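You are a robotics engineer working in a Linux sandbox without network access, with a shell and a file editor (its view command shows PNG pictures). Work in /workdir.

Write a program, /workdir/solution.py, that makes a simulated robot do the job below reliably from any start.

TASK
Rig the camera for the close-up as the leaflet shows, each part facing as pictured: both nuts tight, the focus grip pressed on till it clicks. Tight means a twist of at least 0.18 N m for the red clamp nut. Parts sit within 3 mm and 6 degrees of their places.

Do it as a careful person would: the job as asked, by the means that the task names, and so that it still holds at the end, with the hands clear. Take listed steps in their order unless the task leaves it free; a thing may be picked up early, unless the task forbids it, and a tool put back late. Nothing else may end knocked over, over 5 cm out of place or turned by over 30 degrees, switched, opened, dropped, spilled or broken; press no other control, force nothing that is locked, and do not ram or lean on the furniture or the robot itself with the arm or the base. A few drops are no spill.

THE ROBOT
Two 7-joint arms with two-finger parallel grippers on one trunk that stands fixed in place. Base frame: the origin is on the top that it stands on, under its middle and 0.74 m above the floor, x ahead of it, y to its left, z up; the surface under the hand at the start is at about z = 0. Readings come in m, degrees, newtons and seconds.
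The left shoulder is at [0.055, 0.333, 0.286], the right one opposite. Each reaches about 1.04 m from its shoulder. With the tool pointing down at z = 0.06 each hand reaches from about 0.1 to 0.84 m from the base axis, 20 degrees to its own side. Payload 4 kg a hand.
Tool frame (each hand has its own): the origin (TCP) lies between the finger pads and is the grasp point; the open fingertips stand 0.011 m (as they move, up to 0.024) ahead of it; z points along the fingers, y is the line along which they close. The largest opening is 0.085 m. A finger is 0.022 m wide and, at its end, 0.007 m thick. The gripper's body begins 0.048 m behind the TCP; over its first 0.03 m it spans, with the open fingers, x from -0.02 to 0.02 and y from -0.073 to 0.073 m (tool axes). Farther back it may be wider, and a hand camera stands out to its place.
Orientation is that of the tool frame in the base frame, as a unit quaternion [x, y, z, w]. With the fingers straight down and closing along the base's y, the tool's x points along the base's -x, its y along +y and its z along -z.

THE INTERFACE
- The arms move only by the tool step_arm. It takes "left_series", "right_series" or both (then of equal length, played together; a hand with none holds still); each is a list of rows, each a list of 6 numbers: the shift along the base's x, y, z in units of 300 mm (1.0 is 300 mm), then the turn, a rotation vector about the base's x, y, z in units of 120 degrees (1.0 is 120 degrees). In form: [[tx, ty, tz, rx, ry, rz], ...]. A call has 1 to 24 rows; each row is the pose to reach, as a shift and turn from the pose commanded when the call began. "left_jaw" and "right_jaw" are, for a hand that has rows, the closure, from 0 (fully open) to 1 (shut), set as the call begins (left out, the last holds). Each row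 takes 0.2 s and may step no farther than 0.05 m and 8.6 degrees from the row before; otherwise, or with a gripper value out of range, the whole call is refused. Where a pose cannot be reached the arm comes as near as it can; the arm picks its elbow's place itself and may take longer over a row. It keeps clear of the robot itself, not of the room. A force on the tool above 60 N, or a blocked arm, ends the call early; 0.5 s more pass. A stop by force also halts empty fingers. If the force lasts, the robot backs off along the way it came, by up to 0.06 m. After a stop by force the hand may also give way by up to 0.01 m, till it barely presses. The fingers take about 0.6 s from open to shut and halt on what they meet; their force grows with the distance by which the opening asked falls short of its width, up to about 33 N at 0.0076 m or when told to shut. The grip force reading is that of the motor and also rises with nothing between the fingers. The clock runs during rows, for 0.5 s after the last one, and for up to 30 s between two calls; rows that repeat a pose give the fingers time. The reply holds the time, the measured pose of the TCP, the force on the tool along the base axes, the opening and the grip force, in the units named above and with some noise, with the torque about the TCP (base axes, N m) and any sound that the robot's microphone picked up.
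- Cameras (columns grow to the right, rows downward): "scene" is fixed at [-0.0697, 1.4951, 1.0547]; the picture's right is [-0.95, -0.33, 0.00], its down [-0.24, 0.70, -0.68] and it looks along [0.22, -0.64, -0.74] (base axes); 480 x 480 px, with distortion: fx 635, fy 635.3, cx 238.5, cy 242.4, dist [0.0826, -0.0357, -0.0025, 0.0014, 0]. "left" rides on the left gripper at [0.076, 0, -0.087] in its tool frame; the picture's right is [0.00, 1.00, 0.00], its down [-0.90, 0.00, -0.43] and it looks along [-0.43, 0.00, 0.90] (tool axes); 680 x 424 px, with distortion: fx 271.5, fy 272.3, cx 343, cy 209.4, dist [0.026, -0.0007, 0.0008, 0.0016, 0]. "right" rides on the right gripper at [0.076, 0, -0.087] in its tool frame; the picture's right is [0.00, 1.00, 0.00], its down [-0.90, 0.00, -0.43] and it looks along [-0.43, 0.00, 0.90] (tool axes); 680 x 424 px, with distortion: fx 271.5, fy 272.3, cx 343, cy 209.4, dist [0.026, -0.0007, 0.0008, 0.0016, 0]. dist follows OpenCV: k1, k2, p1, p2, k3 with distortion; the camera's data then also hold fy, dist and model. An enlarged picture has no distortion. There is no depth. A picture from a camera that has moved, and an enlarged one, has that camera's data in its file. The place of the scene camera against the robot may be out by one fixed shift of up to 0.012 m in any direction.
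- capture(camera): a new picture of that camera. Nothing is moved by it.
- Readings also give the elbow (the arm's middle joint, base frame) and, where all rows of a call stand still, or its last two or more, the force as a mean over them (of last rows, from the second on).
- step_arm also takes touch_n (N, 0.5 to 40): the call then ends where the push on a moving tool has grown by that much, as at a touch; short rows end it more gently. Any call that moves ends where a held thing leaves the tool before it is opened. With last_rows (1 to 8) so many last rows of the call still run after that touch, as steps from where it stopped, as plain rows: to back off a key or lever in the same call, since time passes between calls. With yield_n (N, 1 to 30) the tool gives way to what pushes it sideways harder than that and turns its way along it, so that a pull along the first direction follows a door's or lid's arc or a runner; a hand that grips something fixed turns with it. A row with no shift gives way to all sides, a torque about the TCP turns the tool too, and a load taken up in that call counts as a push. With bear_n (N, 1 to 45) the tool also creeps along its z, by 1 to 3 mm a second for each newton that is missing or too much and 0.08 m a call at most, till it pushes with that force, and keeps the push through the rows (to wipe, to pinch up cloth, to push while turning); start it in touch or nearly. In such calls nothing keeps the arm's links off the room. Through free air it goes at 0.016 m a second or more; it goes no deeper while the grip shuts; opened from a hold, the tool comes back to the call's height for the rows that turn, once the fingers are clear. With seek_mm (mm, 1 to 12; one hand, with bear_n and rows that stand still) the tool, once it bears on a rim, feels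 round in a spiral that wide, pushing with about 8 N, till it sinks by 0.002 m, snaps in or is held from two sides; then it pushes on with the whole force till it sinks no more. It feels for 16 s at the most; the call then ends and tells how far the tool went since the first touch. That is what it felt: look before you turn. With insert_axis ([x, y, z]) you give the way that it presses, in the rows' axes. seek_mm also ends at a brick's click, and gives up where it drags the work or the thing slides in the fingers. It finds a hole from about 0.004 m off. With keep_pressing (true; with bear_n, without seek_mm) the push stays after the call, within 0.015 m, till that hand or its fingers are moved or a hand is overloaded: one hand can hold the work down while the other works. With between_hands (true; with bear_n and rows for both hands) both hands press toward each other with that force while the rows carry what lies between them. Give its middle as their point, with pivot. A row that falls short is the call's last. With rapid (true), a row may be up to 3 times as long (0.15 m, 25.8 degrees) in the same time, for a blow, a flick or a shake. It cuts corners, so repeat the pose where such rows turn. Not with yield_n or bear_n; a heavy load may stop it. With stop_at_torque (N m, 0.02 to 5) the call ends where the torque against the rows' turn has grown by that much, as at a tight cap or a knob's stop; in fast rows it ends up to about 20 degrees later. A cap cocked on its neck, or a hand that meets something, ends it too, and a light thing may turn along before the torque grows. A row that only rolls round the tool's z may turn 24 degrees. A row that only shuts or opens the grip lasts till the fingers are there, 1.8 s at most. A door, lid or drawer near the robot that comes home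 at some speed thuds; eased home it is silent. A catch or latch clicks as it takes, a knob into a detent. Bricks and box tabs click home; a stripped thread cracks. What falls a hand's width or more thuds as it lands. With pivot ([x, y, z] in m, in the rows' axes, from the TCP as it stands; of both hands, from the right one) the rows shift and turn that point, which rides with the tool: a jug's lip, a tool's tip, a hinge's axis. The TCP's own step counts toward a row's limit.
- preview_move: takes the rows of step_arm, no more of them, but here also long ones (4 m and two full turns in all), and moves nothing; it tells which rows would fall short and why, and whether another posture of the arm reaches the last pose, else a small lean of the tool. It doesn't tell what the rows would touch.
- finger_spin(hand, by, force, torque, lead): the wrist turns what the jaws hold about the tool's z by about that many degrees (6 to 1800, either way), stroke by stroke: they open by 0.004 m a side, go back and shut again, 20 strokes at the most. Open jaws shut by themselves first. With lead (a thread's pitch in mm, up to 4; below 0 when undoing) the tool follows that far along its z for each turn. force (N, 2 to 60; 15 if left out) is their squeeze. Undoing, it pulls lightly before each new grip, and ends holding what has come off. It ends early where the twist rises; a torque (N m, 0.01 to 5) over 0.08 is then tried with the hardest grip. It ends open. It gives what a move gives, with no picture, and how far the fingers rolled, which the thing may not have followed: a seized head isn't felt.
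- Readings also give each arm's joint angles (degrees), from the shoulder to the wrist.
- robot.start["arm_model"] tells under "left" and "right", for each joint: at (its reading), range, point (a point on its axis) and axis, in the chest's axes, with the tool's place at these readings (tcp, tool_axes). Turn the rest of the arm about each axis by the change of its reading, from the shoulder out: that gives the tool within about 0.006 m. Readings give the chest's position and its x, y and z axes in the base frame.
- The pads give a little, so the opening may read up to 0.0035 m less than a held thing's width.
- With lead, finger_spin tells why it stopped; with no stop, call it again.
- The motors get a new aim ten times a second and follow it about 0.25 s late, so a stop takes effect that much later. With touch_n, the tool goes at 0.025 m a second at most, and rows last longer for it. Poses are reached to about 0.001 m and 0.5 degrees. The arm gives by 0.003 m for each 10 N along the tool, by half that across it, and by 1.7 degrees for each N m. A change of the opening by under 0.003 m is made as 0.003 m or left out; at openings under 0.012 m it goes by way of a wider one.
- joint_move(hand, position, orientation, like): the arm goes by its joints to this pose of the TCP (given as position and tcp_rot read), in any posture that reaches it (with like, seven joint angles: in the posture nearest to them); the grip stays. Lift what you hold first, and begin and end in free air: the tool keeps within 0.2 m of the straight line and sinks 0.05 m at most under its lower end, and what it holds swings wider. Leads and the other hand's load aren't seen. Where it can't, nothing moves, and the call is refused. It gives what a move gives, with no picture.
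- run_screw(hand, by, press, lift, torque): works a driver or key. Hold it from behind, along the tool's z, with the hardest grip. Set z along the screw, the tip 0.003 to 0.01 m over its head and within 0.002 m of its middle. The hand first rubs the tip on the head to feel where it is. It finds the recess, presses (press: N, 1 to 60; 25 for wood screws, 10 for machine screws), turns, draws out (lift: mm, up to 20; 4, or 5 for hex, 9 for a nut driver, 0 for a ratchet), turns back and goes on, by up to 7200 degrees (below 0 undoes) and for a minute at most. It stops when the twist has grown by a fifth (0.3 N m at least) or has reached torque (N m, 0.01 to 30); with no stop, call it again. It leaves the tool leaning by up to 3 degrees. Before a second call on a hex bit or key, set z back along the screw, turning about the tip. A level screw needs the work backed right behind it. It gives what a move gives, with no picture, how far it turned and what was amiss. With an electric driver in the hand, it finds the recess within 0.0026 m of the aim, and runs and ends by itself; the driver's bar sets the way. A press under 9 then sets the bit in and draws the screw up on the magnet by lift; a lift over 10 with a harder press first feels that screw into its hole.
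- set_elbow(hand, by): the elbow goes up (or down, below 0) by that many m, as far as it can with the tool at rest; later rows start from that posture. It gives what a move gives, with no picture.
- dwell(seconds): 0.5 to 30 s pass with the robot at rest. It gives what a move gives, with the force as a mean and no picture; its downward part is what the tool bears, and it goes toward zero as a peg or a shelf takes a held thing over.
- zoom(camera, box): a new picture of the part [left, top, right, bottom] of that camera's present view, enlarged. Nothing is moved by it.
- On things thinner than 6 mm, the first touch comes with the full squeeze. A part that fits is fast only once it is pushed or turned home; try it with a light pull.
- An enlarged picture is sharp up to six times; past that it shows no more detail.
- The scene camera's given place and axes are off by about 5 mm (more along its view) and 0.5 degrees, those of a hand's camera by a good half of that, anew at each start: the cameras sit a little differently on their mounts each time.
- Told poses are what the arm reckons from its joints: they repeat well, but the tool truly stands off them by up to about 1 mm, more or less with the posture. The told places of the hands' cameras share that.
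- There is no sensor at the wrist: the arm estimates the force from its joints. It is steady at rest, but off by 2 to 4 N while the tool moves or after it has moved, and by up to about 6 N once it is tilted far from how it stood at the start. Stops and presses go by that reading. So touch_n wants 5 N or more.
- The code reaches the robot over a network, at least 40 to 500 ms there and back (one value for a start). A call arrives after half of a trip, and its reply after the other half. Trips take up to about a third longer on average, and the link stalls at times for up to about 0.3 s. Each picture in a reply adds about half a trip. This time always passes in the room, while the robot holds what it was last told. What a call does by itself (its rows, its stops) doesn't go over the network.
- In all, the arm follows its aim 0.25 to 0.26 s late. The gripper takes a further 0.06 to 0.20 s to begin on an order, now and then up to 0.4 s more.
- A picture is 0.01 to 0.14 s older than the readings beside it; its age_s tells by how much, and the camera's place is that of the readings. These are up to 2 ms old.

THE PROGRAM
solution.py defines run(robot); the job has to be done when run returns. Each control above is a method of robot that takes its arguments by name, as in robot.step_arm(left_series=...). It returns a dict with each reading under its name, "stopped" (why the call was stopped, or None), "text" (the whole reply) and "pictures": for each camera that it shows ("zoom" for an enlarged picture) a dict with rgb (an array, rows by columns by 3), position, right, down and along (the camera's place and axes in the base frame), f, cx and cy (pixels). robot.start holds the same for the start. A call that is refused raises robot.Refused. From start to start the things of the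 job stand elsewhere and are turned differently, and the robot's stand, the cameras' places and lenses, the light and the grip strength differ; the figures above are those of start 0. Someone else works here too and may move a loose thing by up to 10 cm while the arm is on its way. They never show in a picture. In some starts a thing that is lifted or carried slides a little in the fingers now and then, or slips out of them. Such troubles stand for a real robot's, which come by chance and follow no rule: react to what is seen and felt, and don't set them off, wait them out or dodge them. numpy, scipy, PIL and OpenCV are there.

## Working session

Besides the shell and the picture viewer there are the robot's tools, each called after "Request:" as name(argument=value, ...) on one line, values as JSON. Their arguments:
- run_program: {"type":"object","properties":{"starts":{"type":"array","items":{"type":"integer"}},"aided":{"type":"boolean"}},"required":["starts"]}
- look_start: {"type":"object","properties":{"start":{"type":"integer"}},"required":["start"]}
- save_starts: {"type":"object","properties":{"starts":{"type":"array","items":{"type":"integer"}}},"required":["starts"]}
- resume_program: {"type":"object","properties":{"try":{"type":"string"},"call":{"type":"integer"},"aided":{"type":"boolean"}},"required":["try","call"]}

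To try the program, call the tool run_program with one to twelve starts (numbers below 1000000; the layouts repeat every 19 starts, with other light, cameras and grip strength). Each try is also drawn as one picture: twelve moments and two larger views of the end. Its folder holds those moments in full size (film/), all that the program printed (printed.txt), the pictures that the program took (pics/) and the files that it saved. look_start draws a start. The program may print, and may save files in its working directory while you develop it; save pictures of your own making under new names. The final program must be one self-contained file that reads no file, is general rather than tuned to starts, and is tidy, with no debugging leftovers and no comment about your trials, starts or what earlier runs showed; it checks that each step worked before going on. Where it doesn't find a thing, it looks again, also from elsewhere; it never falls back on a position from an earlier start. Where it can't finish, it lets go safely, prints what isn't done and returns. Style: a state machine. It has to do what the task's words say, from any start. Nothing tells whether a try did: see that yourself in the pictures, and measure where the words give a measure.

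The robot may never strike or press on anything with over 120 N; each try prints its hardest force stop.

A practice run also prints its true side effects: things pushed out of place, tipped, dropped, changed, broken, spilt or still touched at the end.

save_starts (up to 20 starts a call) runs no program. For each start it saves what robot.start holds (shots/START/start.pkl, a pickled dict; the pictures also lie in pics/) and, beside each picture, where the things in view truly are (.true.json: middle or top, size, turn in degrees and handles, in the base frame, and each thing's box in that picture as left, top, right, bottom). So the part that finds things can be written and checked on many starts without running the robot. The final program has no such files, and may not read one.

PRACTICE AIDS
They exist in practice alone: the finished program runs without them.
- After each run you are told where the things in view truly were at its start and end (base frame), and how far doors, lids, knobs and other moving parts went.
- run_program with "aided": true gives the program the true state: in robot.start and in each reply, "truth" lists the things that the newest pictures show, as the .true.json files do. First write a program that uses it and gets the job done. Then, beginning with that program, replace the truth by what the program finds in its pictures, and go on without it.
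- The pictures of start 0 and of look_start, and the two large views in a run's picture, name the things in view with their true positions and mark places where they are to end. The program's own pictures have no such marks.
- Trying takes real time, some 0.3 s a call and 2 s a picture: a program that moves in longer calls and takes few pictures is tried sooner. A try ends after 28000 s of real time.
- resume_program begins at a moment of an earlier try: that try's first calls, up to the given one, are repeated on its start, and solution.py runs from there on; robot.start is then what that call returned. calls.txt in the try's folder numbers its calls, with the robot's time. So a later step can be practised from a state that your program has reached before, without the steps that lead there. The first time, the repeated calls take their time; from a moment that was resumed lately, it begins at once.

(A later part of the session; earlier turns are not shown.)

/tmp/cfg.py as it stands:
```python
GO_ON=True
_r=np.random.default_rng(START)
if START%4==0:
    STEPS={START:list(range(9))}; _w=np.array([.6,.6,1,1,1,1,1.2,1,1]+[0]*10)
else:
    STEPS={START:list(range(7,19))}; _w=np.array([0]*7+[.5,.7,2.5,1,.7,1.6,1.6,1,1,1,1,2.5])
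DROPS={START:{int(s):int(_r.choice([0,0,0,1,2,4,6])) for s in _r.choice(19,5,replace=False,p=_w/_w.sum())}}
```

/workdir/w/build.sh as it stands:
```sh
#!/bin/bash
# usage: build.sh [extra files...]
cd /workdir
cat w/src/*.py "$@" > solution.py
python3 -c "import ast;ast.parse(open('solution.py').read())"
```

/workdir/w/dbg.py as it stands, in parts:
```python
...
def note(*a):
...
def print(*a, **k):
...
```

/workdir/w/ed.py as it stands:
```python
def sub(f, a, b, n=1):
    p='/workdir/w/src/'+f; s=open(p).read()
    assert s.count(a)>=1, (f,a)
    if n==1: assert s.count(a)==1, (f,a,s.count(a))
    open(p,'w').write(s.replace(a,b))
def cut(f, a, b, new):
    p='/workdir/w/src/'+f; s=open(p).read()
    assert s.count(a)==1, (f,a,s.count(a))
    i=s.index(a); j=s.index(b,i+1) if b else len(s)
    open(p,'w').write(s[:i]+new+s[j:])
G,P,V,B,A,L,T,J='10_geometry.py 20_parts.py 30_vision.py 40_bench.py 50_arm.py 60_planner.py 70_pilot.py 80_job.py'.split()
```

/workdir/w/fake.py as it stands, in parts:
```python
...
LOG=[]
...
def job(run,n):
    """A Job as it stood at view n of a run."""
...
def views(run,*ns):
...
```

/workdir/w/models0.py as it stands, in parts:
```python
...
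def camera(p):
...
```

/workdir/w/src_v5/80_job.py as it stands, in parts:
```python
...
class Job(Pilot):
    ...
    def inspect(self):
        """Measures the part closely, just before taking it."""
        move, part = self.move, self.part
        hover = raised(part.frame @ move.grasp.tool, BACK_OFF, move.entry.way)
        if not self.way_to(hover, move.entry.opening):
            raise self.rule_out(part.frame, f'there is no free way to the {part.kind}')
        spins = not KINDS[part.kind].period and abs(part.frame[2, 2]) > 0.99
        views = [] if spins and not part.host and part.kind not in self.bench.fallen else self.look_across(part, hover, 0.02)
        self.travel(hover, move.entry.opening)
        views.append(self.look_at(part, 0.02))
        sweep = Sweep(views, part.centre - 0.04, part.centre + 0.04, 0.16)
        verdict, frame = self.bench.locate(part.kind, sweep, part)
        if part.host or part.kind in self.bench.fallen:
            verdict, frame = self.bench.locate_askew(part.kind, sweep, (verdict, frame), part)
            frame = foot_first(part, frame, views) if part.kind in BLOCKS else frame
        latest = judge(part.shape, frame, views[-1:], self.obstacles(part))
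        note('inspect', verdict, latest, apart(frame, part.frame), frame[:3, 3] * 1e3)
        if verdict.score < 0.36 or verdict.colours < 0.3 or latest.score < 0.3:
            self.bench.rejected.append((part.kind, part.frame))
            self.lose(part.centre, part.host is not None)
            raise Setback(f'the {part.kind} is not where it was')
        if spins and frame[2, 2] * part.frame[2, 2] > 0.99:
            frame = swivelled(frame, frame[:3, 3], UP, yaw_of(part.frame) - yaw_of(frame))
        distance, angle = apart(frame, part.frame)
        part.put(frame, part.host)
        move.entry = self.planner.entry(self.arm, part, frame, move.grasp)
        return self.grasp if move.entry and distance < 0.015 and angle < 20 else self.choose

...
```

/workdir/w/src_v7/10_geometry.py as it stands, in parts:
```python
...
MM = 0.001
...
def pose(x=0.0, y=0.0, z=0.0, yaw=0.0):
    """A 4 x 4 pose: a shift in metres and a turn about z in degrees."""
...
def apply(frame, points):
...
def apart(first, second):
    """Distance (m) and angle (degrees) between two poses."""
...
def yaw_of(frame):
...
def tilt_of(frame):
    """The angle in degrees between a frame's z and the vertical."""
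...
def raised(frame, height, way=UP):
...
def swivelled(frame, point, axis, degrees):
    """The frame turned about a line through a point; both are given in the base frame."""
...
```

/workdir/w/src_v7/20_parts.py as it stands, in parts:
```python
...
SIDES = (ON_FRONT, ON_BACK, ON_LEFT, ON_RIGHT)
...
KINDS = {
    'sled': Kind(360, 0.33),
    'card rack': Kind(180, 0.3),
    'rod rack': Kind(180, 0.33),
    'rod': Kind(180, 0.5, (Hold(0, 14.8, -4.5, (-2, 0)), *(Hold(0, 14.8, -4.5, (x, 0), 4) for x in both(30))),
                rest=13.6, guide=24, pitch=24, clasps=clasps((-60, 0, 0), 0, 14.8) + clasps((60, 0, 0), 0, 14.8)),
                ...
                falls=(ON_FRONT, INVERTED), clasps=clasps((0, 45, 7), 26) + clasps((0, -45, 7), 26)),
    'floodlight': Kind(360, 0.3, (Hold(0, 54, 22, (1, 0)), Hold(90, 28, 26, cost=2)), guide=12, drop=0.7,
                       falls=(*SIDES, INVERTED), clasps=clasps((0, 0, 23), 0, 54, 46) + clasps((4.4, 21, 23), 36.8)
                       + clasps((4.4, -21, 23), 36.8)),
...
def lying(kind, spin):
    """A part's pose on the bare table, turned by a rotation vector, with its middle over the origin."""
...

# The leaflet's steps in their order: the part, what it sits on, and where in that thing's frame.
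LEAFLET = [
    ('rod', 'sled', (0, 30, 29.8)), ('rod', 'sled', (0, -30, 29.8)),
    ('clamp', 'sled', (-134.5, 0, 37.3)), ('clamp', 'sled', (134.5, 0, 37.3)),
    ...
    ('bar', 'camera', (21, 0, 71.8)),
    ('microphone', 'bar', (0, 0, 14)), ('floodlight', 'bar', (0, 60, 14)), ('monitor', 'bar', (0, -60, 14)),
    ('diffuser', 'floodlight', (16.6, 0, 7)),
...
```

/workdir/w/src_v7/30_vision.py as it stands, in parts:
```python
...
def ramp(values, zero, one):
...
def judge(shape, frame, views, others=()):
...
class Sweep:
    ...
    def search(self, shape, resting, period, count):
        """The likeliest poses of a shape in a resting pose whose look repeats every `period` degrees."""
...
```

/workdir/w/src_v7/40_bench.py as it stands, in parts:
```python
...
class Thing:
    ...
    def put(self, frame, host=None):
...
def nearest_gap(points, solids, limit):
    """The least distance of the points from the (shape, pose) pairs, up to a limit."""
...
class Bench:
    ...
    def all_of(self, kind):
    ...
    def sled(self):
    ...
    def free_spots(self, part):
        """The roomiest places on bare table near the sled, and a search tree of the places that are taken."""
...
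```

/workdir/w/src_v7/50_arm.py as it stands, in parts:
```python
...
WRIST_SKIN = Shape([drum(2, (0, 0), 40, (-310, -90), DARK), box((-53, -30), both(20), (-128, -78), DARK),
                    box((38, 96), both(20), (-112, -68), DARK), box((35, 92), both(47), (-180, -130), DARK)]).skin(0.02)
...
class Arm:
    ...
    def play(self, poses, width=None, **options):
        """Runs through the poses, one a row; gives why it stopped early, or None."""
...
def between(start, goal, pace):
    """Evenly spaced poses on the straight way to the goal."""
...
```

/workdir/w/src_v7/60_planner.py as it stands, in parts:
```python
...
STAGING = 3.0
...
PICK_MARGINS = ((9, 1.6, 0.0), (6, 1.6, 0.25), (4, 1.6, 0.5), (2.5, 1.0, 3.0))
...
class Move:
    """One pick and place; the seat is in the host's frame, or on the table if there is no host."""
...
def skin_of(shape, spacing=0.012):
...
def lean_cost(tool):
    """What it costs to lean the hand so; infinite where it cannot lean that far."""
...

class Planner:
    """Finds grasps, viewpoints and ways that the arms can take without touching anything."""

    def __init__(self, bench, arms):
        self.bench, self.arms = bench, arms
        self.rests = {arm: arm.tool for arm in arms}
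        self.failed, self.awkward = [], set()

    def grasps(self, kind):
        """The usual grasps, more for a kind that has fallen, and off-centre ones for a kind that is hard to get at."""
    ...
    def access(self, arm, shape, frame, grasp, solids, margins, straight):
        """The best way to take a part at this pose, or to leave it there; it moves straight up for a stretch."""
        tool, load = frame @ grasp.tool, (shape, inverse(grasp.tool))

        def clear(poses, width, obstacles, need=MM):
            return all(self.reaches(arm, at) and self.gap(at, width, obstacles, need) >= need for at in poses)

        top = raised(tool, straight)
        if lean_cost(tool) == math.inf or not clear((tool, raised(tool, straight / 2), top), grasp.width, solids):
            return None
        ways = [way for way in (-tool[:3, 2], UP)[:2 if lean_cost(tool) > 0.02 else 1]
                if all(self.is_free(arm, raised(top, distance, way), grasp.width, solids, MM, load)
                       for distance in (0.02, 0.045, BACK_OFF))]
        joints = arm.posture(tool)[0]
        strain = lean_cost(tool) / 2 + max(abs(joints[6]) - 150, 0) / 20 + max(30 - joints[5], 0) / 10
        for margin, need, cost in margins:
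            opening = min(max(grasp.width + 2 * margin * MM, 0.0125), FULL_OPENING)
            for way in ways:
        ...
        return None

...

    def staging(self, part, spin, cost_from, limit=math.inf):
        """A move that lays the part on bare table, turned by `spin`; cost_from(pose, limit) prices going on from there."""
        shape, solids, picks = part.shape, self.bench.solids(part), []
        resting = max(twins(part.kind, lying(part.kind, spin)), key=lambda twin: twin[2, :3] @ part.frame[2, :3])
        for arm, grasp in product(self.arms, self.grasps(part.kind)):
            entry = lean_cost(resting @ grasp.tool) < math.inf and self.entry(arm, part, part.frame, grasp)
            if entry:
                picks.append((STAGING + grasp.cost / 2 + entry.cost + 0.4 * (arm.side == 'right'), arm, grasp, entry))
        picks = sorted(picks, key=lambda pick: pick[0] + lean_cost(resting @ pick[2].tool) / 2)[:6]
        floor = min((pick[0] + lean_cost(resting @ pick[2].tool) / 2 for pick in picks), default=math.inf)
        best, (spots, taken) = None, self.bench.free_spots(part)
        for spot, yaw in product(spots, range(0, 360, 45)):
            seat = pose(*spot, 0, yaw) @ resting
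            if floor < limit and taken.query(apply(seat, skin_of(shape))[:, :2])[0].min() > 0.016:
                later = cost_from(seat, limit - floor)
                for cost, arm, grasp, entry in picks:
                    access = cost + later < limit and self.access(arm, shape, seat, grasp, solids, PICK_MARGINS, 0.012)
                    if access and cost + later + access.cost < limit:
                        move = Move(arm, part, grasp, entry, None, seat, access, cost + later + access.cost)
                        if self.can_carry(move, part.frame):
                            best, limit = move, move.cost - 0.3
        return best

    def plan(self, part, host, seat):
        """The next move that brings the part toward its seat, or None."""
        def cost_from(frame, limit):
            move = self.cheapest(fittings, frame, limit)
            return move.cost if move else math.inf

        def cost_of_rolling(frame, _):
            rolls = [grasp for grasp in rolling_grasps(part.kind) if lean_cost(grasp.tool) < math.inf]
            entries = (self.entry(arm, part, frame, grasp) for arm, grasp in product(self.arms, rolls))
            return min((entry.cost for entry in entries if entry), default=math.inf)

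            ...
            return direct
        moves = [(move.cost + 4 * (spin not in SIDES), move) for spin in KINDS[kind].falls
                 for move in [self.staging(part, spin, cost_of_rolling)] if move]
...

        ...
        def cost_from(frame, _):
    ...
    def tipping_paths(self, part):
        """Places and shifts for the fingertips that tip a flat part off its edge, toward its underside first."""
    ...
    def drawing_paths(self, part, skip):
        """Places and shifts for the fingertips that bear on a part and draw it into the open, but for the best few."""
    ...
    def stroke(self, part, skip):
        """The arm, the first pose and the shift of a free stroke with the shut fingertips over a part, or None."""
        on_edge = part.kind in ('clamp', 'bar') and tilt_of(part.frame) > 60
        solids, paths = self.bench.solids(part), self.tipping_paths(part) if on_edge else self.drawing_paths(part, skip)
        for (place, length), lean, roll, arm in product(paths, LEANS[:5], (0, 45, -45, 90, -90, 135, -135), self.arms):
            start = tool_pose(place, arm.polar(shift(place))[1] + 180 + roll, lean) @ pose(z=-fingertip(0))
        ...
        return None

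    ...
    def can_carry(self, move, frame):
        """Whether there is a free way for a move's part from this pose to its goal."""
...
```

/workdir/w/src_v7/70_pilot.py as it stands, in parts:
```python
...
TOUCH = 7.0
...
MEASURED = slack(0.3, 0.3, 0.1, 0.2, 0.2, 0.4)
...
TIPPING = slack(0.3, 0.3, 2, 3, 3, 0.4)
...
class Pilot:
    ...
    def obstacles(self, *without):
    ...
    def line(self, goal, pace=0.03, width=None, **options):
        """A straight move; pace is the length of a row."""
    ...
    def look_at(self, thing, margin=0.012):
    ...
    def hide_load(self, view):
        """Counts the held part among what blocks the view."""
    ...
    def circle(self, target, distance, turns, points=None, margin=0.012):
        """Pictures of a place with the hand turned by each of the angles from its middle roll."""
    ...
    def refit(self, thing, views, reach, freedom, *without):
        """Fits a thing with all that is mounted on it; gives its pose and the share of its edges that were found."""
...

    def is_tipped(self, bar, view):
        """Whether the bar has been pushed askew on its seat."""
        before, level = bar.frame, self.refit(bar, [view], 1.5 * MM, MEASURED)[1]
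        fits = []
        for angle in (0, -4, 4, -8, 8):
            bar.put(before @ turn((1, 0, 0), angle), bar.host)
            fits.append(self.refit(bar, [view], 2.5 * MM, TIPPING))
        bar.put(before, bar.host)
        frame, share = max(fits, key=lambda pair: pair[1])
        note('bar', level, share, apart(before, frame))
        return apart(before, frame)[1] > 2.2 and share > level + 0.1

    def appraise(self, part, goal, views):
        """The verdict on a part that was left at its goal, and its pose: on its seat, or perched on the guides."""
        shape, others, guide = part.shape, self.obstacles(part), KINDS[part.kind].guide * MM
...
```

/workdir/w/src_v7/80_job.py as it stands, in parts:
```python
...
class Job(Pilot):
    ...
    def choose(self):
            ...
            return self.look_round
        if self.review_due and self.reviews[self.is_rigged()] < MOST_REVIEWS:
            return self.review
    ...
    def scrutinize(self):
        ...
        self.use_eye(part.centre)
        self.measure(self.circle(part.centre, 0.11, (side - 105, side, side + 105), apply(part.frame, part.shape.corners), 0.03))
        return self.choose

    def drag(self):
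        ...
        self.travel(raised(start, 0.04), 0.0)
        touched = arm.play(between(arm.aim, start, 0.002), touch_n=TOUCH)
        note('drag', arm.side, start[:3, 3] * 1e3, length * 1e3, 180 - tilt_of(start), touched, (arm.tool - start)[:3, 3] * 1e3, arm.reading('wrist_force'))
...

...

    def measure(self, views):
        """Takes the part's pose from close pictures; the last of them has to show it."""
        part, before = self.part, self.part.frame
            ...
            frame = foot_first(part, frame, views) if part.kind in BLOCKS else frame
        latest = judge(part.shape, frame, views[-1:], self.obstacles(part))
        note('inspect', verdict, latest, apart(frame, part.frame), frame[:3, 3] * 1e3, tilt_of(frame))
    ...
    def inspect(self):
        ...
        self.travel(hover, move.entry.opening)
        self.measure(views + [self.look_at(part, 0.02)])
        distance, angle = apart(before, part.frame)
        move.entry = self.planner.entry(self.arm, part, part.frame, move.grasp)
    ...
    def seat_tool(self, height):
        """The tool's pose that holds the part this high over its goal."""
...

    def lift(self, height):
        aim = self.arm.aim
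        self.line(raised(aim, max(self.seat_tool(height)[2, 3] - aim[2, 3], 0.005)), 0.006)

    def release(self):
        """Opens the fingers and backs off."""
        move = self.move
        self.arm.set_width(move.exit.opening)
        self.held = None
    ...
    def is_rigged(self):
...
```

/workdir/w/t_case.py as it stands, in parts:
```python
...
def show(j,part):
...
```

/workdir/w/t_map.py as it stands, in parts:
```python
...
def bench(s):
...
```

```bash
cd /workdir; cat > /tmp/e1.py <<'E'
exec(open('/workdir/w/ed.py').read())
# 1. the bar
sub(P,"guide=12, drop=0.7,\n                       falls","guide=12, drop=6.5,\n                       falls")
sub(P,"guide=12, drop=0.7,\n                    falls","guide=12, drop=6.5,\n                    falls")
sub(P,"('floodlight', 'bar', (0, 60, 14)), ('monitor', 'bar', (0, -60, 14))","('floodlight', 'bar', (0, 60.3, 14)), ('monitor', 'bar', (0, -60.3, 14))")
sub(P,"# The leaflet's steps in their order: the part, what it sits on, and where in that thing's frame.\n","# The leaflet's steps in their order: the part, what it sits on, and where in that thing's frame.\n# The bar's outer parts are aimed a little outward, since rubbing on a tenon's outer side tips the bar.\n")
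cut(T,"    def is_tipped","    def appraise",'''    def is_tipped(self, bar, view):
        """Whether the bar has been pushed askew over an edge of the camera."""
        before, level = bar.frame, self.refit(bar, [view], 1.5 * MM, MEASURED)[1]
        fits = []
        for angle in (-3, 3, -6, 6, -9, 9):
            edge = apply(before, (0, -math.copysign(bar.host.shape.high[1], angle), 0))
            bar.put(swivelled(before, edge, before[:3, 0], angle), bar.host)
            fits.append(self.refit(bar, [view], 2.5 * MM, TIPPING))
        bar.put(before, bar.host)
        frame, share = max(fits, key=lambda pair: pair[1])
        note('bar', level, share, apart(before, frame))
        return apart(before, frame)[1] > 2.2 and share > level + 0.1

''')
sub(J,"self.reviews[self.is_rigged()]","self.reviews[len(self.fitted)]",0)
# 2. staging with the twin that suits each grasp
cut(L,"    def staging","    def plan",'''    def staging(self, part, spin, cost_from, limit=math.inf):
        """A move that lays the part on bare table, turned by `spin`; cost_from(pose, limit) prices going on from there."""
        shape, solids, resting, picks = part.shape, self.bench.solids(part), lying(part.kind, spin), []
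        rolls = [pose(yaw=yaw) for yaw in range(0, 360, KINDS[part.kind].period or 30)]
        for grasp in self.grasps(part.kind):
            roll = min(rolls, key=lambda roll: lean_cost(resting @ roll @ grasp.tool))
            lean = lean_cost(resting @ roll @ grasp.tool) / 2
            for arm in self.arms if lean < math.inf else ():
                entry = self.entry(arm, part, part.frame, grasp)
                if entry:
                    cost = STAGING + grasp.cost / 2 + entry.cost + 0.4 * (arm.side == 'right')
                    picks.append((cost + lean, Move(arm, part, grasp, entry, None, roll, None, cost)))
        picks = sorted(picks, key=lambda pick: pick[0])[:8]
        floor, best, (spots, taken) = picks[0][0] if picks else math.inf, None, self.bench.free_spots(part)
        for spot, yaw in product(spots, range(0, 360, 45)):
            place = pose(*spot, 0, yaw) @ resting
            if floor < limit and taken.query(apply(place, skin_of(shape))[:, :2])[0].min() > 0.016:
                later = cost_from(place, limit - floor)
                for _, pick in picks:
                    seat, cost = place @ pick.seat, pick.cost + later
                    access = cost < limit and self.access(pick.arm, shape, seat, pick.grasp, solids, PICK_MARGINS, 0.012)
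                    if access and cost + access.cost < limit:
                        move = replace(pick, seat=seat, exit=access, cost=cost + access.cost)
                        if self.can_carry(move, part.frame):
                            best, limit = move, move.cost - 0.3
        return best

''')
E
python3 /tmp/e1.py; grep -n "def swivelled" -A5 w/src/10_geometry.py; : > /tmp/cfg.py; w/build.sh w/dbg.py /tmp/cfg.py; sed -n 1,12p w/t_map.py
cat > w/t_bar.py <<'E'
exec(open('/workdir/w/fake.py').read())
for run,n in (('025_start51',273),('025_start51',275),('026_start72',191),('027_start74',169),('027_start74',160),('025_start60',None)):
    if n is None:
        n=int(re.search(r'v(\d+) bar 0.629',open(f'/workdir/runs/{run}/notes.txt').read()).group(1))
    j=job(run,n); v=views(run,n)[0]; bar=j.bench.all_of('bar')[0]; LOG.clear()
    print(run,n,j.v.d['state'],j.is_tipped(bar,j.hide_load(v)),LOG[-1])
E
sed -i '1a import re' w/t_bar.py; python3 w/t_bar.py
```

```text
80:def swivelled(frame, point, axis, degrees):
81-    """The frame turned about a line through a point; both are given in the base frame."""
82-    return shift(point) @ turn(axis, degrees) @ shift(-point) @ frame
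83-
84-
85-def wrap(degrees):
exec(open('/workdir/w/ld.py').read())
def bench(s):
    th,st,cells,bare,cl=pickle.load(open(f'/workdir/data/bench{s}.pkl','rb'))
    b=Bench([(.06,.33),(.06,-.33)])
    b.things=[Thing(k,f) for k,f in th]; b.stands=[(SHAPES['leaflet stand'],f) for f in st]; b.cells,b.bare,b.clutter=cells,bare,cKDTree(cl)
    for t in b.things:
        if KINDS[t.kind].holds: b.bare=b.bare|(t.shape.distance(apply(inverse(t.frame),b.cells))<.02)
    return b
def plot(b,s,sc=620):
    y0=b.sled.frame[1,3]
    img=np.full((int(.82*sc),int(.96*sc),3),60,np.uint8)
    P=lambda p:(int((y0+.45-p[1])*sc),int((.72-p[0])*sc))
025_start51 273 settle True ('bar', np.float64(0.5062698119735376), np.float64(0.8384765351976277), (np.float64(0.0010253155610549071), 3.894545285557235))
025_start51 275 settle False ('bar', np.float64(0.8033954885890479), np.float64(0.8113096513403383), (np.float64(0.00038491742369406706), 0.3010761555355381))
026_start72 191 settle False ('bar', np.float64(0.1274085763448063), np.float64(0.22295634612406712), (np.float64(0.005699843967563113), 11.682745978985386))
027_start74 169 settle False ('bar', np.float64(0.1818128831272152), np.float64(0.2764034339044701), (np.float64(0.0057319438495581155), 7.611325489051799))
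027_start74 160 settle False ('bar', np.float64(0.741474057048079), np.float64(0.7280853710444053), (np.float64(0.00022142988745861282), 0.12065435924670313))
025_start60 236 settle False ('bar', np.float64(0.6288471856766091), np.float64(0.7668453544422317), (np.float64(0.001199846469856037), 0.8410527175035534))
```

```bash
cd /workdir; cat > /tmp/e2.py <<'E'
exec(open('/workdir/w/ed.py').read())
sub(T,"return apart(before, frame)[1] > 2.2 and share > level + 0.1","return level < 0.4 or apart(before, frame)[1] > 2.2 and share > level + 0.1")
E
python3 /tmp/e2.py; w/build.sh w/dbg.py /tmp/cfg.py
cat > w/t_nut.py <<'E'
exec(open('/workdir/w/t_case.py').read().split("if __name__")[0])
for run,n in (('027_start80',102),('027_start80',111),('027_start80',127),('027_start80',164),('027_start84',100),('027_start84',112),('027_start84',175),('027_start84',214),('027_start84',221)):
    j=job(run,n); j.planner.awkward={j.part.kind}; print(run,n,j.part.kind,(j.part.centre*1e3).round(),round(tilt_of(j.part.frame)),'sled',(j.bench.sled.centre*1e3).round(),round(yaw_of(j.bench.sled.frame))); show(j,j.part)
E
time python3 w/t_nut.py
```

```text
027_start80 102 nut [251. 228.   9.] 180 sled [352.  60.  32.] -90
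    r45/45 w29 c7.3 > l45/45 w29 c6.3 > l0/0 w29 c0.1 19s
027_start80 111 nut [231. 194.   9.] 180 sled [352.  60.  32.] -90
    r45/45 w29 c7.3 > l45/45 w29 c6.3 > l0/0 w29 c0.1 18s
027_start80 127 nut [246. 257.   9.] 180 sled [352.  60.  32.] -90
    r45/45 w29 c7.3 > l45/45 w29 c6.3 > l0/0 w29 c0.1 18s
027_start80 164 nut [42. 60.  9.] 180 sled [351.  60.  32.] -90
    NONE 3s
027_start84 100 nut [267. 224.   9.] 180 sled [352. 159.  32.] -90
    l30/60 w29 c8.1 > r45/45 w29 c7.6 > r0/0 w29 c0.9 30s
027_start84 112 nut [257. 206.   9.] 180 sled [352. 159.  32.] -90
    r45/45 w29 c8.1 > l45/45 w29 c6.4 > l0/0 w29 c0.2 17s
027_start84 175 grip [253. 176.  13.] 179 sled [352. 159.  33.] -90
    r44/45 w31 c7.3 > l45/45 w31 c10.7 > l0/0 w31 c0.8 30s
027_start84 214 grip [238. 174.  12.] 179 sled [352. 159.  33.] -90
    r44/45 w31 c7.2 > l45/45 w31 c10.7 > r0/0 w31 c0.8 28s
027_start84 221 grip [ 102. -121.   16.] 90 sled [352. 159.  33.] -90
    l45/45 w31 c10.8 > l0/0 w31 c0.8 15s
real	2m58.896s
user	3m5.236s
sys	0m0.374s
```

```bash
cd /workdir; grep -n "def ramp" -A4 w/src/*.py; cat w/src/30_vision.py | sed -n 1,380p
```

```text
w/src/30_vision.py:19:def ramp(values, zero, one):
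w/src/30_vision.py-20-    return np.clip((values - zero) / (one - zero), 0, 1)
w/src/30_vision.py-21-
w/src/30_vision.py-22-
w/src/30_vision.py-23-def likeness(colours, tint):


# ---------------------------------------------------------------- pictures and fitting

HUES = {RED: (2, 14, 0.4), YELLOW: (55, 22, 0.2), TEAL: (182, 16, 0.25), PURPLE: (286, 18, 0.25),
        GREEN: (128, 28, 0.25), ORANGE: (25, 14, 0.4), BLUE: (220, 14, 0.35), SLATE: (214, 16, 0.13)}
TABLE_POINTS = np.stack(np.meshgrid(np.arange(0, 0.52, 0.012), np.arange(-0.6, 1.1, 0.012), [0]), -1).reshape(-1, 3)


def slack(x, y, z, *degrees):
    """How freely a fit may shift (mm) and turn a thing."""
    return np.r_[np.array([x, y, z]) * MM, np.radians(degrees)]


ON_TABLE = slack(30, 30, 0.2, 0.06, 0.06, 29)
ASKEW = slack(6, 6, 10, 8, 8, 8)


def ramp(values, zero, one):
    return np.clip((values - zero) / (one - zero), 0, 1)


def likeness(colours, tint):
    """How well colours (rows by columns by 3, relative to the table's grey) suit a tint, from 0 to 1."""
    hue, saturation, value = np.moveaxis(cv2.cvtColor(colours.astype(np.float32), cv2.COLOR_RGB2HSV), -1, 0)
    saturation = saturation * value / (value + 0.1)
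    if tint in HUES:
        middle, spread, least = HUES[tint]
        return ramp(np.abs(wrap(hue - middle)), spread * 1.4, spread * 0.7) * ramp(saturation, least * 0.6, least * 1.2)
    if tint == SCREEN:
        return ramp(value, 0.5, 0.8)
    zero, one = {DARK: (0.95, 0.6), HOLE: (0.9, 0.5), METAL: (0.7, 1.3), WHITE: (0.9, 1.3), CHROME: (0, 1.2)}[tint]
    return ramp(value, zero, one) * ramp(saturation, 0.32, 0.18)


def sample(image, pixels):
    return cv2.remap(image, pixels.astype(np.float32), None, cv2.INTER_LINEAR, borderMode=cv2.BORDER_CONSTANT)


def structure(image, blur):
    """The colour structure tensor (xx, xy, yy) of an image, relative to its local brightness."""
    image = cv2.GaussianBlur(image.astype(np.float32), (0, 0), blur)
    level = cv2.blur(cv2.blur(image.mean(2), (15, 15)), (15, 15))[..., None] + 25
    gx, gy = (cv2.Sobel(image, cv2.CV_32F, dx, 1 - dx) * ((blur + 0.6) / 8) / level for dx in (1, 0))
    third = np.full((1, 3), 1 / 3, np.float32)
    return np.dstack([cv2.transform(product, third) for product in (gx * gx, gx * gy, gy * gy)])


def edge_strength(tensor, nx, ny):
    """How strong an edge with this normal is, less what points the other way."""
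    xx, xy, yy = np.moveaxis(tensor, -1, 0)
    across = xx * (nx * nx) + xy * (2 * nx * ny) + yy * (ny * ny)
    return np.sqrt(np.maximum(across, 0)) - 1.5 * np.sqrt(np.maximum(xx + yy - across, 0))


class View:
    """An undistorted picture with the poses of its camera (x right, y down, z along the view) and of the tool."""

    def __init__(self, rgb, frame, f, cx, cy, blockers=(), tool=None):
        self.rgb, self.frame, self.f, self.centre, self.tool = rgb, frame, f, np.array([cx, cy]), tool
        self.size = np.array(rgb.shape[1::-1])
        self.blockers = list(blockers)
        self.tensors = {}

    @property
    def eye(self):
        return self.frame[:3, 3]

    @cached_property
    def grey(self):
        """The table's colour in this picture."""
        points = TABLE_POINTS[self.sees(TABLE_POINTS)]
        colours = sample(self.rgb, self.project(points)[None])[0] if len(points) else np.zeros((0, 3))
        colours = colours[(np.ptp(colours, axis=1) < 0.3 * colours.max(1)) & (colours.min(1) > 70)]
        return np.median(colours, 0).astype(np.float32) if len(colours) > 8 else np.full(3, 150, np.float32)

    @cached_property
    def open_area(self):
        """A coarse mask (one cell for 4 x 4 pixels) of what no blocker hides."""
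        pixels = np.stack(np.meshgrid(*(np.arange(1.5, n, 4) for n in self.size)), -1)
        rays, free = self.rays(pixels.reshape(-1, 2)), np.ones(pixels.shape[:2], bool)
        for shape, frame in self.blockers:
            free &= np.isinf(shape.cast(apply(inverse(frame), self.eye), rays @ frame[:3, :3])[0]).reshape(free.shape)
        return cv2.erode(np.float32(free), np.ones((3, 3)), borderValue=0)

    def project(self, points):
        local = (points - self.eye) @ self.frame[:3, :3]
        return local[..., :2] / np.maximum(local[..., 2:], 1e-6) * self.f + self.centre

    def rays(self, pixels):
        local = (np.asarray(pixels, float) - self.centre) / self.f
        return unit(np.concatenate([local, np.ones_like(local[..., :1])], -1) @ self.frame[:3, :3].T)

    def inside(self, pixels, margin=2):
        return ((pixels > margin) & (pixels < self.size - 1 - margin)).all(-1)

    def sees(self, points, others=()):
        """Which points are in the picture and not behind a blocker or one of the (shape, pose) pairs."""
        seen = self.inside(self.project(points))
        seen[seen] = ~hidden(self.eye, points[seen], self.blockers + list(others))
        return seen

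    def colours(self, points):
        """The points' colours against the table's: as seen, and with the glare taken off where they are burnt out."""
        seen = sample(self.rgb, self.project(points)[None])[0].astype(np.float32)
        burnt = seen.max(1, keepdims=True) > 250
        return np.array([seen / self.grey, np.where(burnt, np.maximum(2 * seen - 255, 0) / self.grey.mean(), seen / self.grey)])

    def tensor(self, blur):
        if blur not in self.tensors:
            self.tensors[blur] = structure(self.rgb, blur)
        return self.tensors[blur]


def hidden(eye, points, solids):
    """Which points lie behind one of the (shape, pose) pairs as seen from the eye."""
    result = np.zeros(len(points), bool)
    if not len(points):
        return result
    rays, distance = unit(points - eye), np.linalg.norm(points - eye, axis=1)
    for shape, frame in solids:
        toward = apply(frame, shape.middle) - eye
        if toward @ toward - (rays @ toward).max() ** 2 < shape.radius ** 2:
            result |= shape.cast(apply(inverse(frame), eye), rays @ frame[:3, :3])[0] < distance - 0.6 * MM
    return result


@dataclass
class Edges:
    """Model edge points in one view and the picture's edges near each; offsets are in metres."""
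    view: View
    points: np.ndarray
    normals: np.ndarray
    offsets: np.ndarray
    weights: np.ndarray
    pixel: float
    spacing: float

    @property
    def matched(self):
        tolerance = max(1.2 * self.pixel, 0.45 * MM)
        return np.minimum((self.weights * (np.abs(self.offsets) < tolerance)).max(1) * 2, 1)


def find_edges(view, shape, frame, reach, others=()):
    if not view.inside(view.project(apply(frame, np.vstack([shape.corners, shape.middle]))), -60).any():
        return None
    pixel = np.linalg.norm(apply(frame, shape.middle) - view.eye) / view.f
    spacing = max(2.5 * pixel, shape.radius / 70)
    points, along = shape.outline(apply(inverse(frame), view.eye), spacing)
    points, along = apply(frame, points), along @ frame[:3, :3].T
    seen = view.sees(points, others)
    points, along = points[seen], along[seen]
    if not len(points):
        return None
    normals = unit(np.cross(along, points - view.eye))
    pixels = view.project(points)
    tangent = unit(view.project(points + along * MM) - pixels)
    across = tangent[:, ::-1] * [1, -1]
    per_metre = ((view.project(points + normals * MM) - pixels) * across).sum(1) / MM
    blur = 1.6 if reach > 14 * pixel else 0.8
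    half = int(min(max(reach / pixel, 4), 90) / blur) + 1
    steps = np.arange(-half, half + 1) * blur
    line = pixels[:, None] + across[:, None] * steps[None, :, None]
    strength = np.mean([edge_strength(sample(view.tensor(blur), line + tangent[:, None] * k * blur),
                                      across[:, :1], across[:, 1:]) for k in (-2, 0, 2)], axis=0)
    before, at, after = strength[:, :-2], strength[:, 1:-1], strength[:, 2:]
    peak = (at > before) & (at >= after) & (at > 0.006)
    fine = (before - after) / (2 * np.minimum(before - 2 * at + after, -1e-9))
    weights = np.where(peak, at ** 2 / (at ** 2 + 0.03 ** 2) + np.minimum(at, 0.3), 0)
    offsets = (steps[1:-1] + np.where(peak, fine, 0) * blur) / per_metre[:, None]
    best = np.argsort(-weights, axis=1)[:, :6]
    return Edges(view, points, normals, *(np.take_along_axis(v, best, 1) for v in (offsets, weights)), pixel, spacing)


def solve_edges(found, slopes, prior_slopes, prior_gaps, reach):
    """The parameter step that lays the model edges on the picture's, matching ever more strictly."""
    slopes = np.vstack(slopes)
    offsets, weights = (np.vstack([getattr(e, key) for e in found]) for key in ('offsets', 'weights'))
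    floor = np.concatenate([np.full(len(e.points), max(0.8 * e.pixel, 0.22 * MM)) for e in found])
    step = np.zeros(slopes.shape[1])
    for spread in np.geomspace(reach / 2, max(reach / 8, 0.2 * MM), 8):
        sigma = np.maximum(spread, floor)
        gaps = offsets - (slopes @ step)[:, None]
        match = weights * np.exp(-0.5 * (gaps / sigma[:, None]) ** 2)
        match /= match.sum(1, keepdims=True) + 0.15
        trust = 1 / (6 * floor) ** 2
        normal = (slopes.T * (match.sum(1) * trust)) @ slopes + prior_slopes.T @ prior_slopes
        step = np.linalg.solve(normal, slopes.T @ ((match * offsets).sum(1) * trust) + prior_slopes.T @ prior_gaps)
    return step


def shrinking(reach):
    """Ever smaller search distances, ending near a millimetre."""
    return np.geomspace(reach, min(reach, 1.2 * MM), 2 + int(math.log2(max(reach / (2 * MM), 1))))


def slopes_about(edges, origin):
    return np.c_[edges.normals, np.cross(edges.points - origin, edges.normals)]


def edges_of(pieces, frame, views, reach, others):
    """The edges of a rigid set of (shape, pose within the frame) pieces, which may hide each other."""
    placed = [(shape, frame @ offset) for shape, offset in pieces]
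    found = (find_edges(view, *piece, reach, placed[:i] + placed[i + 1:] + list(others))
             for view in views for i, piece in enumerate(placed))
    return [edges for edges in found if edges]


def fit(pieces, start, views, reach, freedom=ON_TABLE, others=(), axes=np.eye(3)):
    """The pose that suits the pictures' edges; the freedom tells how far it may stray along and about the axes."""
    frame, prior = start, np.kron(np.eye(2), axes.T) / freedom[:, None]
    for distance in shrinking(reach):
        found = edges_of(pieces, frame, views, distance, others)
        if found:
            slopes = [slopes_about(e, frame[:3, 3]) for e in found]
            frame = nudged(frame, solve_edges(found, slopes, prior, prior @ difference(frame, start), distance))
    return frame


def calibrate(pieces, frame, views, correction, reach, others=()):
    """Fits a thing on the table and the camera's seat on the hand together, and corrects the views."""
    start = frame
    prior = np.diag(1 / np.r_[ON_TABLE, [2.5 * MM] * 3, [math.radians(0.35)] * 3])
    for distance in [reach, *shrinking(reach), 1.2 * MM]:
        found = edges_of(pieces, frame, views, distance, others)
        if not found:
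            break
        slopes = [np.c_[slopes_about(e, frame[:3, 3]),
                        -slopes_about(e, e.view.eye) @ np.kron(np.eye(2), e.view.frame[:3, :3])] for e in found]
        gaps = np.r_[difference(frame, start), difference(correction, np.eye(4))]
        step = solve_edges(found, slopes, prior, prior @ gaps, distance)
        frame, change = nudged(frame, step[:6]), nudged(np.eye(4), step[6:])
        correction = correction @ change
        for view in views:
            view.frame = view.frame @ change
    return frame, correction


def alone(shape):
    return [(shape, np.eye(4))]


@dataclass
class Verdict:
    """How well pictures bear out a pose: the shares of edges and colours found, and how much was in view.

    The evidence grows with each edge found and shrinks with each one missed, which tells look-alike poses apart.
    """
    edges: float = 0.0
    colours: float = 0.0
    extent: float = 0.0
    evidence: float = 0.0

    @property
    def score(self):
        return self.edges * (0.3 + 0.7 * self.colours) * self.extent / (self.extent + 0.1)


def judge(shape, frame, views, others=()):
    edges, colours, weights, extent, evidence = [], {}, [], 0.0, 0.0
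    skin = apply(frame, shape.probe)
    for view in views:
        found = find_edges(view, shape, frame, MM, others)
        if found is None:
            continue
        rays = unit(skin - view.eye)
        depth, face = shape.cast(apply(inverse(frame), view.eye), rays @ frame[:3, :3])
        front = np.abs(depth - np.linalg.norm(skin - view.eye, axis=1)) < MM
        seen = front & view.sees(skin, others)
        if not seen.any():
            continue
        share = seen.sum() / front.sum()
        extent += share
        edges.append(found.matched.mean())
        evidence += (found.matched - 0.35).sum() * found.spacing
        weights.append(share ** 2 / max(found.pixel, MM))
        observed, tints = view.colours(skin[seen]), shape.tints[face[seen]]
        for tint in set(tints):
            colours.setdefault(tint, []).append(likeness(observed[:, tints == tint], tint).max(0))
    if not edges:
        return Verdict()
    colours = [np.concatenate(values) for values in colours.values()]
    colour = np.average([c.mean() for c in colours], weights=[len(c) ** 0.5 for c in colours])
    return Verdict(np.average(edges, weights=weights), colour, extent, evidence * (0.3 + 0.7 * colour))


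def chamfer_strength(shape, frame, views):
    """How clearly the pictures show chamfered corners where a block at this pose has its foot."""
    total, aside, along = 0.0, np.linspace(-0.25, 0.25, 7)[:, None, None], np.linspace(-0.25, 0.25, 3)[:, None]
    for view, corner in product(views, shape.corners[::2]):
        a, b = view.project(apply(frame, [corner - np.sign(corner) * 1.2 * MM, corner + UP * 2 * MM]))
        across = (b - a)[::-1] * [1, -1]
        tensors = sample(view.tensor(0.8), (a + b) / 2 + aside * across + along * (b - a))
        total += max(edge_strength(tensors, *unit(across)).mean(1).max(), 0)
    return total


class Sweep:
    """Pictures laid over each other on level planes, where a thing's upper edges coincide at their height."""
    CELL, LAYER, BINS = 2.5 * MM, 4 * MM, 8

    def __init__(self, views, low, high, border=0.09):
        self.views, self.pad = views, int(border / self.CELL) + 2
        self.origin = np.asarray(low[:2]) - self.pad * self.CELL
        count = ((np.asarray(high[:2]) - low[:2]) / self.CELL).astype(int) + 2 * self.pad
        self.grid = np.stack(np.meshgrid(*(np.arange(n) for n in count)), -1) * self.CELL + self.origin
        self.maps = {}

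    def flattened(self, layer):
        """Each view's colours on the plane, with a weight for how well it sees each cell."""
        x, y = self.origin
        for view in self.views:
            plane = np.array([[self.CELL, 0, x], [0, self.CELL, y], [0, 0, layer * self.LAYER]])
            plane[:, 2] -= view.eye
            lens = np.array([[view.f, 0, view.centre[0]], [0, view.f, view.centre[1]], [0, 0, 1]])
            onto = lens @ view.frame[:3, :3].T @ plane
            flags, size = cv2.INTER_LINEAR | cv2.WARP_INVERSE_MAP, self.grid.shape[1::-1]
            coarse = np.array([[0.25, 0, -0.375], [0, 0.25, -0.375], [0, 0, 1]])
            weight = cv2.warpPerspective(view.open_area, coarse @ onto, size, flags=flags)
            offset = np.float32(self.grid - view.eye[:2])
            weight *= (offset @ view.frame[:2, 2] + plane[2, 2] * view.frame[2, 2] > 0)
            weight /= (1 + (offset ** 2).sum(-1) / plane[2, 2] ** 2) ** 1.5
            if weight.any():
                yield cv2.warpPerspective(view.rgb, onto, size, flags=flags, borderMode=cv2.BORDER_REPLICATE), weight, view

    def prepare(self, layer, tints):
        tints = [tint for tint in tints if (layer, tint) not in self.maps]
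        channels = [] if (layer, -1) in self.maps else list(range(-self.BINS, 0))
        if not tints + channels:
            return
        sums = {key: np.zeros(self.grid.shape[:2], np.float32) for key in tints + channels}
        total = np.full(self.grid.shape[:2], 0.1, np.float32)
        for image, weight, view in self.flattened(layer):
            total += weight
            for tint in tints:
                sums[tint] += likeness(image / view.grey, tint) * weight
            tensor = structure(image, 0.6) if channels else None
            for channel in channels:
                angle = channel * math.pi / self.BINS
                strength = np.maximum(edge_strength(tensor, math.cos(angle), math.sin(angle)), 0)
                sums[channel] += strength / (strength + 0.04) * weight
        for key, values in sums.items():
            levels = np.uint8(values / total * 255 + 0.5)
            self.maps[layer, key] = cv2.dilate(levels, np.ones((3, 3))) if key < 0 else levels

    def tally(self, points, channels):
        """For each place of the origin, the mean of the maps under the points."""
        rows, columns = np.array(self.grid.shape[:2]) - 2 * self.pad
        total = np.zeros((rows, columns), np.uint32)
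        cells = np.clip(np.round(points[:, :2] / self.CELL).astype(int) + self.pad, 0, 2 * self.pad)
        for (i, j), z, channel in zip(cells, points[:, 2], channels):
            total += self.maps[round(z / self.LAYER), channel][j:j + rows, i:i + columns]
        return np.float32(total) / (255 * len(points))

    def search(self, shape, resting, period, count):
        """The likeliest poses of a shape in a resting pose whose look repeats every `period` degrees."""
        above = apply(inverse(resting), UP * 6)
        rim, along = shape.outline(above, shape.radius / 12)
        rim, along = apply(resting, rim), along @ resting[:3, :3].T
        rim, along = rim[np.abs(along[:, 2]) < 0.7], along[np.abs(along[:, 2]) < 0.7]
        rays = unit(shape.probe - above)
        depth, face = shape.cast(above, rays)
        top = np.flatnonzero(np.abs(depth - np.linalg.norm(shape.probe - above, axis=1)) < MM)
        top = top[::len(top) // 40 + 1]
        patches, tints = apply(resting, shape.probe[top]), shape.tints[face[top]]
        for layer in {round(z / self.LAYER) for z in np.r_[rim[:, 2], patches[:, 2]]}:
            self.prepare(layer, set(tints[np.round(patches[:, 2] / self.LAYER) == layer]))
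        yaws = np.arange(0, period, min(15, math.degrees(2.2 * self.CELL / shape.radius)))
        best, best_yaw = 0, 0
        for yaw in yaws:
            spin = pose(yaw=yaw)
            bins = np.round((np.arctan2(along[:, 1], along[:, 0]) + math.radians(yaw + 90)) / math.pi * self.BINS)
            scores = (self.tally(apply(spin, rim), bins.astype(int) % self.BINS - self.BINS)
                      * (0.15 + self.tally(apply(spin, patches), tints)))
            best, best_yaw = np.maximum(best, scores), np.where(scores > best, yaw, best_yaw)
        peaks = np.argwhere(best == cv2.dilate(best, np.ones((9, 9))))
        peaks = peaks[np.argsort(-best[tuple(peaks.T)])[:count]]
        return [(float(best[j, i]), pose(*self.grid[j + self.pad, i + self.pad], 0, best_yaw[j, i]) @ resting)
                for j, i in peaks]
```

```bash
cd /workdir; cat > /tmp/e3.py <<'E'
exec(open('/workdir/w/ed.py').read())
# dead ends while rolling
sub(L,"self.failed, self.awkward = [], set()","self.failed, self.dead_ends, self.awkward = [], [], set()")
sub(L,'''        def cost_of_rolling(frame, _):
''','''        def cost_of_rolling(frame, _):
            if any(apart(frame, at)[0] < 0.05 and frame[:3, 2] @ at[:3, 2] > 0.8 for at in self.dead_ends):
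                return math.inf
''')
sub(L,'''        moves = [(move.cost + 4 * (spin not in SIDES), move)''','''        self.dead_ends.append(part.frame)
        moves = [(move.cost + 4 * (spin not in SIDES), move)''')
# leaning near the trunk
sub(L,'''        strain = lean_cost(tool) / 2 + max(abs(joints[6]) - 150, 0) / 20 + max(30 - joints[5], 0) / 10
''','''        cramp = ramp(nearest_gap(apply(tool, WRIST_SKIN), self.bench.robot, 0.04), 0.04, 0.015)
        strain = lean_cost(tool) * (0.5 + 2 * cramp) + max(abs(joints[6]) - 150, 0) / 20 + max(30 - joints[5], 0) / 10
''')
cut(J,"    def lift(self, height)","    def release",'''    def lift(self, height):
        """Raises the held part to this height over its goal; where the arm cannot, it draws back instead."""
        arm = self.arm
        top = raised(arm.aim, max(self.seat_tool(height)[2, 3] - arm.aim[2, 3], 0.005))
        if arm.play(between(arm.aim, top, 0.006)):
            self.line(raised(arm.aim, 0.04, -arm.aim[:3, 2]), 0.01)

''')
# dragging
sub(L,'''        on_edge = part.kind in ('clamp', 'bar') and tilt_of(part.frame) > 60
        solids, paths = self.bench.solids(part), self.tipping_paths(part) if on_edge else self.drawing_paths(part, skip)
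''','''        solids, paths = self.bench.solids(part), self.tipping_paths(part) if is_on_edge(part) else self.drawing_paths(part, skip)
''')
sub(L,'''class Planner:
''','''def is_on_edge(part):
    return part.kind in ('clamp', 'bar') and tilt_of(part.frame) > 60


class Planner:
''')
sub(J,"touched = arm.play(between(arm.aim, start, 0.002), touch_n=TOUCH)","touched = arm.play(between(arm.aim, raised(start, 0 if is_on_edge(self.part) else -0.012), 0.002), touch_n=TOUCH)")
# scrutinize
sub(J,'''        self.measure(self.circle(part.centre, 0.11, (side - 105, side, side + 105), apply(part.frame, part.shape.corners), 0.03))
''','''        views = self.circle(part.centre, 0.11, (side - 105, side, side + 105), apply(part.frame, part.shape.corners), 0.03)
        self.measure(views, views)
''')
sub(J,'''    def measure(self, views):
        """Takes the part's pose from close pictures; the last of them has to show it."""''','''    def measure(self, views, newest):
        """Takes the part's pose from close pictures; the newest of them have to show it."""''')
sub(J,"judge(part.shape, frame, views[-1:], self.obstacles(part))","judge(part.shape, frame, newest, self.obstacles(part))")
sub(J,"        self.measure(views + [self.look_at(part, 0.02)])\n","        views.append(self.look_at(part, 0.02))\n        self.measure(views, views[-1:])\n")
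E
python3 /tmp/e3.py; w/build.sh w/dbg.py /tmp/cfg.py
(timeout 560 python3 w/t_plan.py 0 1 2 3 4 5 6 7 8 9 > /tmp/p1.txt 2>&1 &) ; timeout 560 python3 w/t_plan.py 10 11 12 13 14 15 16 17 18 > /tmp/p2.txt 2>&1; sleep 15; cat /tmp/p1.txt /tmp/p2.txt | python3 -c "
import sys,re
for l in sys.stdin:
    ps=l.strip().split(' | '); h=ps[0].split()[:2]
    print(h,[p[-42:] for p in ps if re.search('STAGE|NO|MISS|Error',p) or float((re.search(r' c([\d.]+)',p) or [0,0])[1])>3.5])"
```

```text
['0', '25s'] ['grip:l STAGE l24 w31 c4.0 q-0']
['1', '36s'] []
['2', '38s'] ['nut:l STAGE l12 w29 c3.8 q-6', 'grip:l STAGE l12 w31 c4.4 q3', 'cartridge:MISSING', 'battery:l STAGE l0 w21 c3.5 q-82']
['3', '59s'] ['grip:r STAGE l12 w31 c5.3 q-95', 'bar:l STAGE l24 w26 c4.3 q5']
['4', '40s'] []
['5', '43s'] ['nut:r STAGE l12 w29 c3.9 q-123', 'battery:MISSING']
['6', '113s'] ['clamp:r STAGE l12 w24 c5.3 q-83', 'clamp:l STAGE l36 w24 c5.8 q-2', 'nut:r STAGE l12 w29 c4.0 q99', 'nut:l STAGE l36 w29 c6.0 q-2', 'bar:r STAGE l24 w26 c5.5 q-111']
['7', '44s'] ['nut:r STAGE l12 w29 c3.8 q-39']
['8', '64s'] ['nut:r STAGE l24 w29 c4.6 q-85', 'grip:r STAGE l12 w31 c4.4 q-128']
['10', '46s'] ['10 46s rod:NOPLAN(30)', 'grip:r STAGE l12 w31 c4.4 q-96']
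['11', '67s'] ['nut:r STAGE l0 w29 c3.9 q-114', 'monitor:l STAGE l12 w22 c3.3 q-33', 'nut:l STAGE l36 w29 c7.9 q-18', 'bar:l STAGE l24 w26 c4.8 q-22', 'microphone:r STAGE l24 w24 c5.2 q94']
['12', '56s'] ['clamp:l STAGE l36 w24 c5.0 q-6', 'nut:l STAGE l12 w29 c4.0 q-0']
['13', '39s'] ['13 39s clamp:r STAGE l24 w24 c5.8 q-58']
['14', '54s'] ['nut:r STAGE l12 w29 c3.9 q-38', 'nut:r STAGE l24 w29 c4.4 q-63']
['15', '63s'] ['nut:r STAGE l24 w29 c5.1 q-80', 'nut:r STAGE l24 w29 c5.2 q-92', 'grip:l STAGE l24 w31 c4.8 q1']
['16', '60s'] ['nut:r STAGE l0 w29 c3.7 q-57', 'bar:r STAGE l36 w26 c6.3 q-146']
['17', '45s'] ['nut:l STAGE l36 w29 c7.9 q3']
['18', '46s'] ['clamp:l STAGE l36 w24 c5.2 q-7', 'nut:l STAGE l12 w29 c3.4 q3', 'nut:l STAGE l12 w29 c3.6 q-7', 'grip:l STAGE l12 w31 c4.0 q-3', 'bar:l STAGE l36 w26 c4.9 q-0']
```

```bash
cd /workdir; tail -1 /tmp/p1.txt | cut -c1-300; grep "^10" /tmp/p2.txt | cut -c1-300; cat w/ld.py; grep -h "step [01] " runs/026_start67/notes.txt runs/0*_start48/notes.txt | cut -c1-120
```

```text
8 64s rod:l l12 w15 c1.3 q-129 | clamp:r l0 w24 c0.9 q-22 | nut:r STAGE l24 w29 c4.6 q-85 | nut:r l0 w29 c0.9 q-16 | grip:r STAGE l12 w31 c4.4 q-128 | camera:l l36 w58 c1.9 q6 | battery:l l12 w37 c1.1 q3 | microphone:l l36 w24 c3.3 q-10
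10 46s rod:NOPLAN(30) | clamp:r l0 w24 c0.9 q-51 | nut:l l0 w29 c0.9 q-128 | nut:r l0 w29 c0.9 q108 | grip:r STAGE l12 w31 c4.4 q-96 | lens:l l24 w48 c0.9 q20 | bar:l l0 w26 c1.2 q-52
import re
import glob, pickle, json, os, sys, time
src=''.join(open(f).read() for f in sorted(glob.glob('/workdir/w/src/*.py')))
exec(compile(src,'/tmp/all.py','exec')); open('/tmp/all.py','w').write(src)
np.set_printoptions(precision=3,suppress=True,linewidth=170)
def load(path, width=85):
    fr,f,c,bl=pickle.load(open(path+'.pkl','rb'))[:4]
    return View(cv2.imread(path+'.png')[...,::-1].copy(),fr,f,c[0],c[1],[(gripper_shape(width,1.5),b) for b in bl])
def survey(s): return [load(p[:-4]) for p in sorted(glob.glob(f'/workdir/data/{s}/s*.png'))]+[load(f'/workdir/data/{s}/leaf')]
NAMES={'camera sled':'sled','carbon rod':'rod','rod clamp':'clamp','film camera':'camera','macro lens':'lens','filter hood':'hood','orange lens filter':'orange','green lens filter':'green','memory cartridge':'cartridge','camera battery':'battery','accessory bar':'bar','little monitor':'monitor','camera microphone':'microphone','camera floodlight':'floodlight','white diffuser':'diffuser'}
def truth(s):
    out=[]
    for f in glob.glob(f'/workdir/shots/{s}/pics/*.true.json'):
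        for t in json.load(open(f))['things']:
            n=NAMES.get(t['name'])
            if not n: continue
            sh=SHAPES[n]; fr=pose(*t['centre'],t['yaw'])@shift(-sh.middle)
            if n not in('rod','lens'): fr[2,3]=0.004 if n in('green','orange','diffuser','cartridge') else 0
            if not any(m==n and np.linalg.norm(g[:3,3]-fr[:3,3])<.005 for m,g in out): out.append((n,fr))
    return out
def draw(img,v,shape,fr,col=(0,255,0),sc=1):
    p,_=shape.outline(apply(inverse(fr),v.eye),shape.radius/60)
    for q in v.project(apply(fr,p)):
        x,y=int(round((q[0]+.5)*sc-.5)),int(round((q[1]+.5)*sc-.5))
        if 0<=x<img.shape[1] and 0<=y<img.shape[0]: img[y,x]=col
    return img
def save(path,img): cv2.imwrite(path,np.ascontiguousarray(img[...,::-1]))
def grid(ims,cols):
    ims=list(ims)+[np.zeros_like(ims[0])]*(-len(ims)%cols)
    return np.vstack([np.hstack(ims[i:i+cols]) for i in range(0,len(ims),cols)])
  c41 v16 == t=83 step 0 rod left l0/0 tilt 0/0 w15 open 33/23 cost 0.2 
  c71 v28 == t=162 step 1 rod left l12/12 tilt 0/0 w15 open 27/20 cost 1.1 
  c41 v16 == t=77 step 0 rod left l0/0 tilt 0/0 w15 open 33/23 cost 0.0 
  c66 v25 == t=144 step 1 rod left l0/0 tilt 0/0 w15 open 27/20 cost 0.7 
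```

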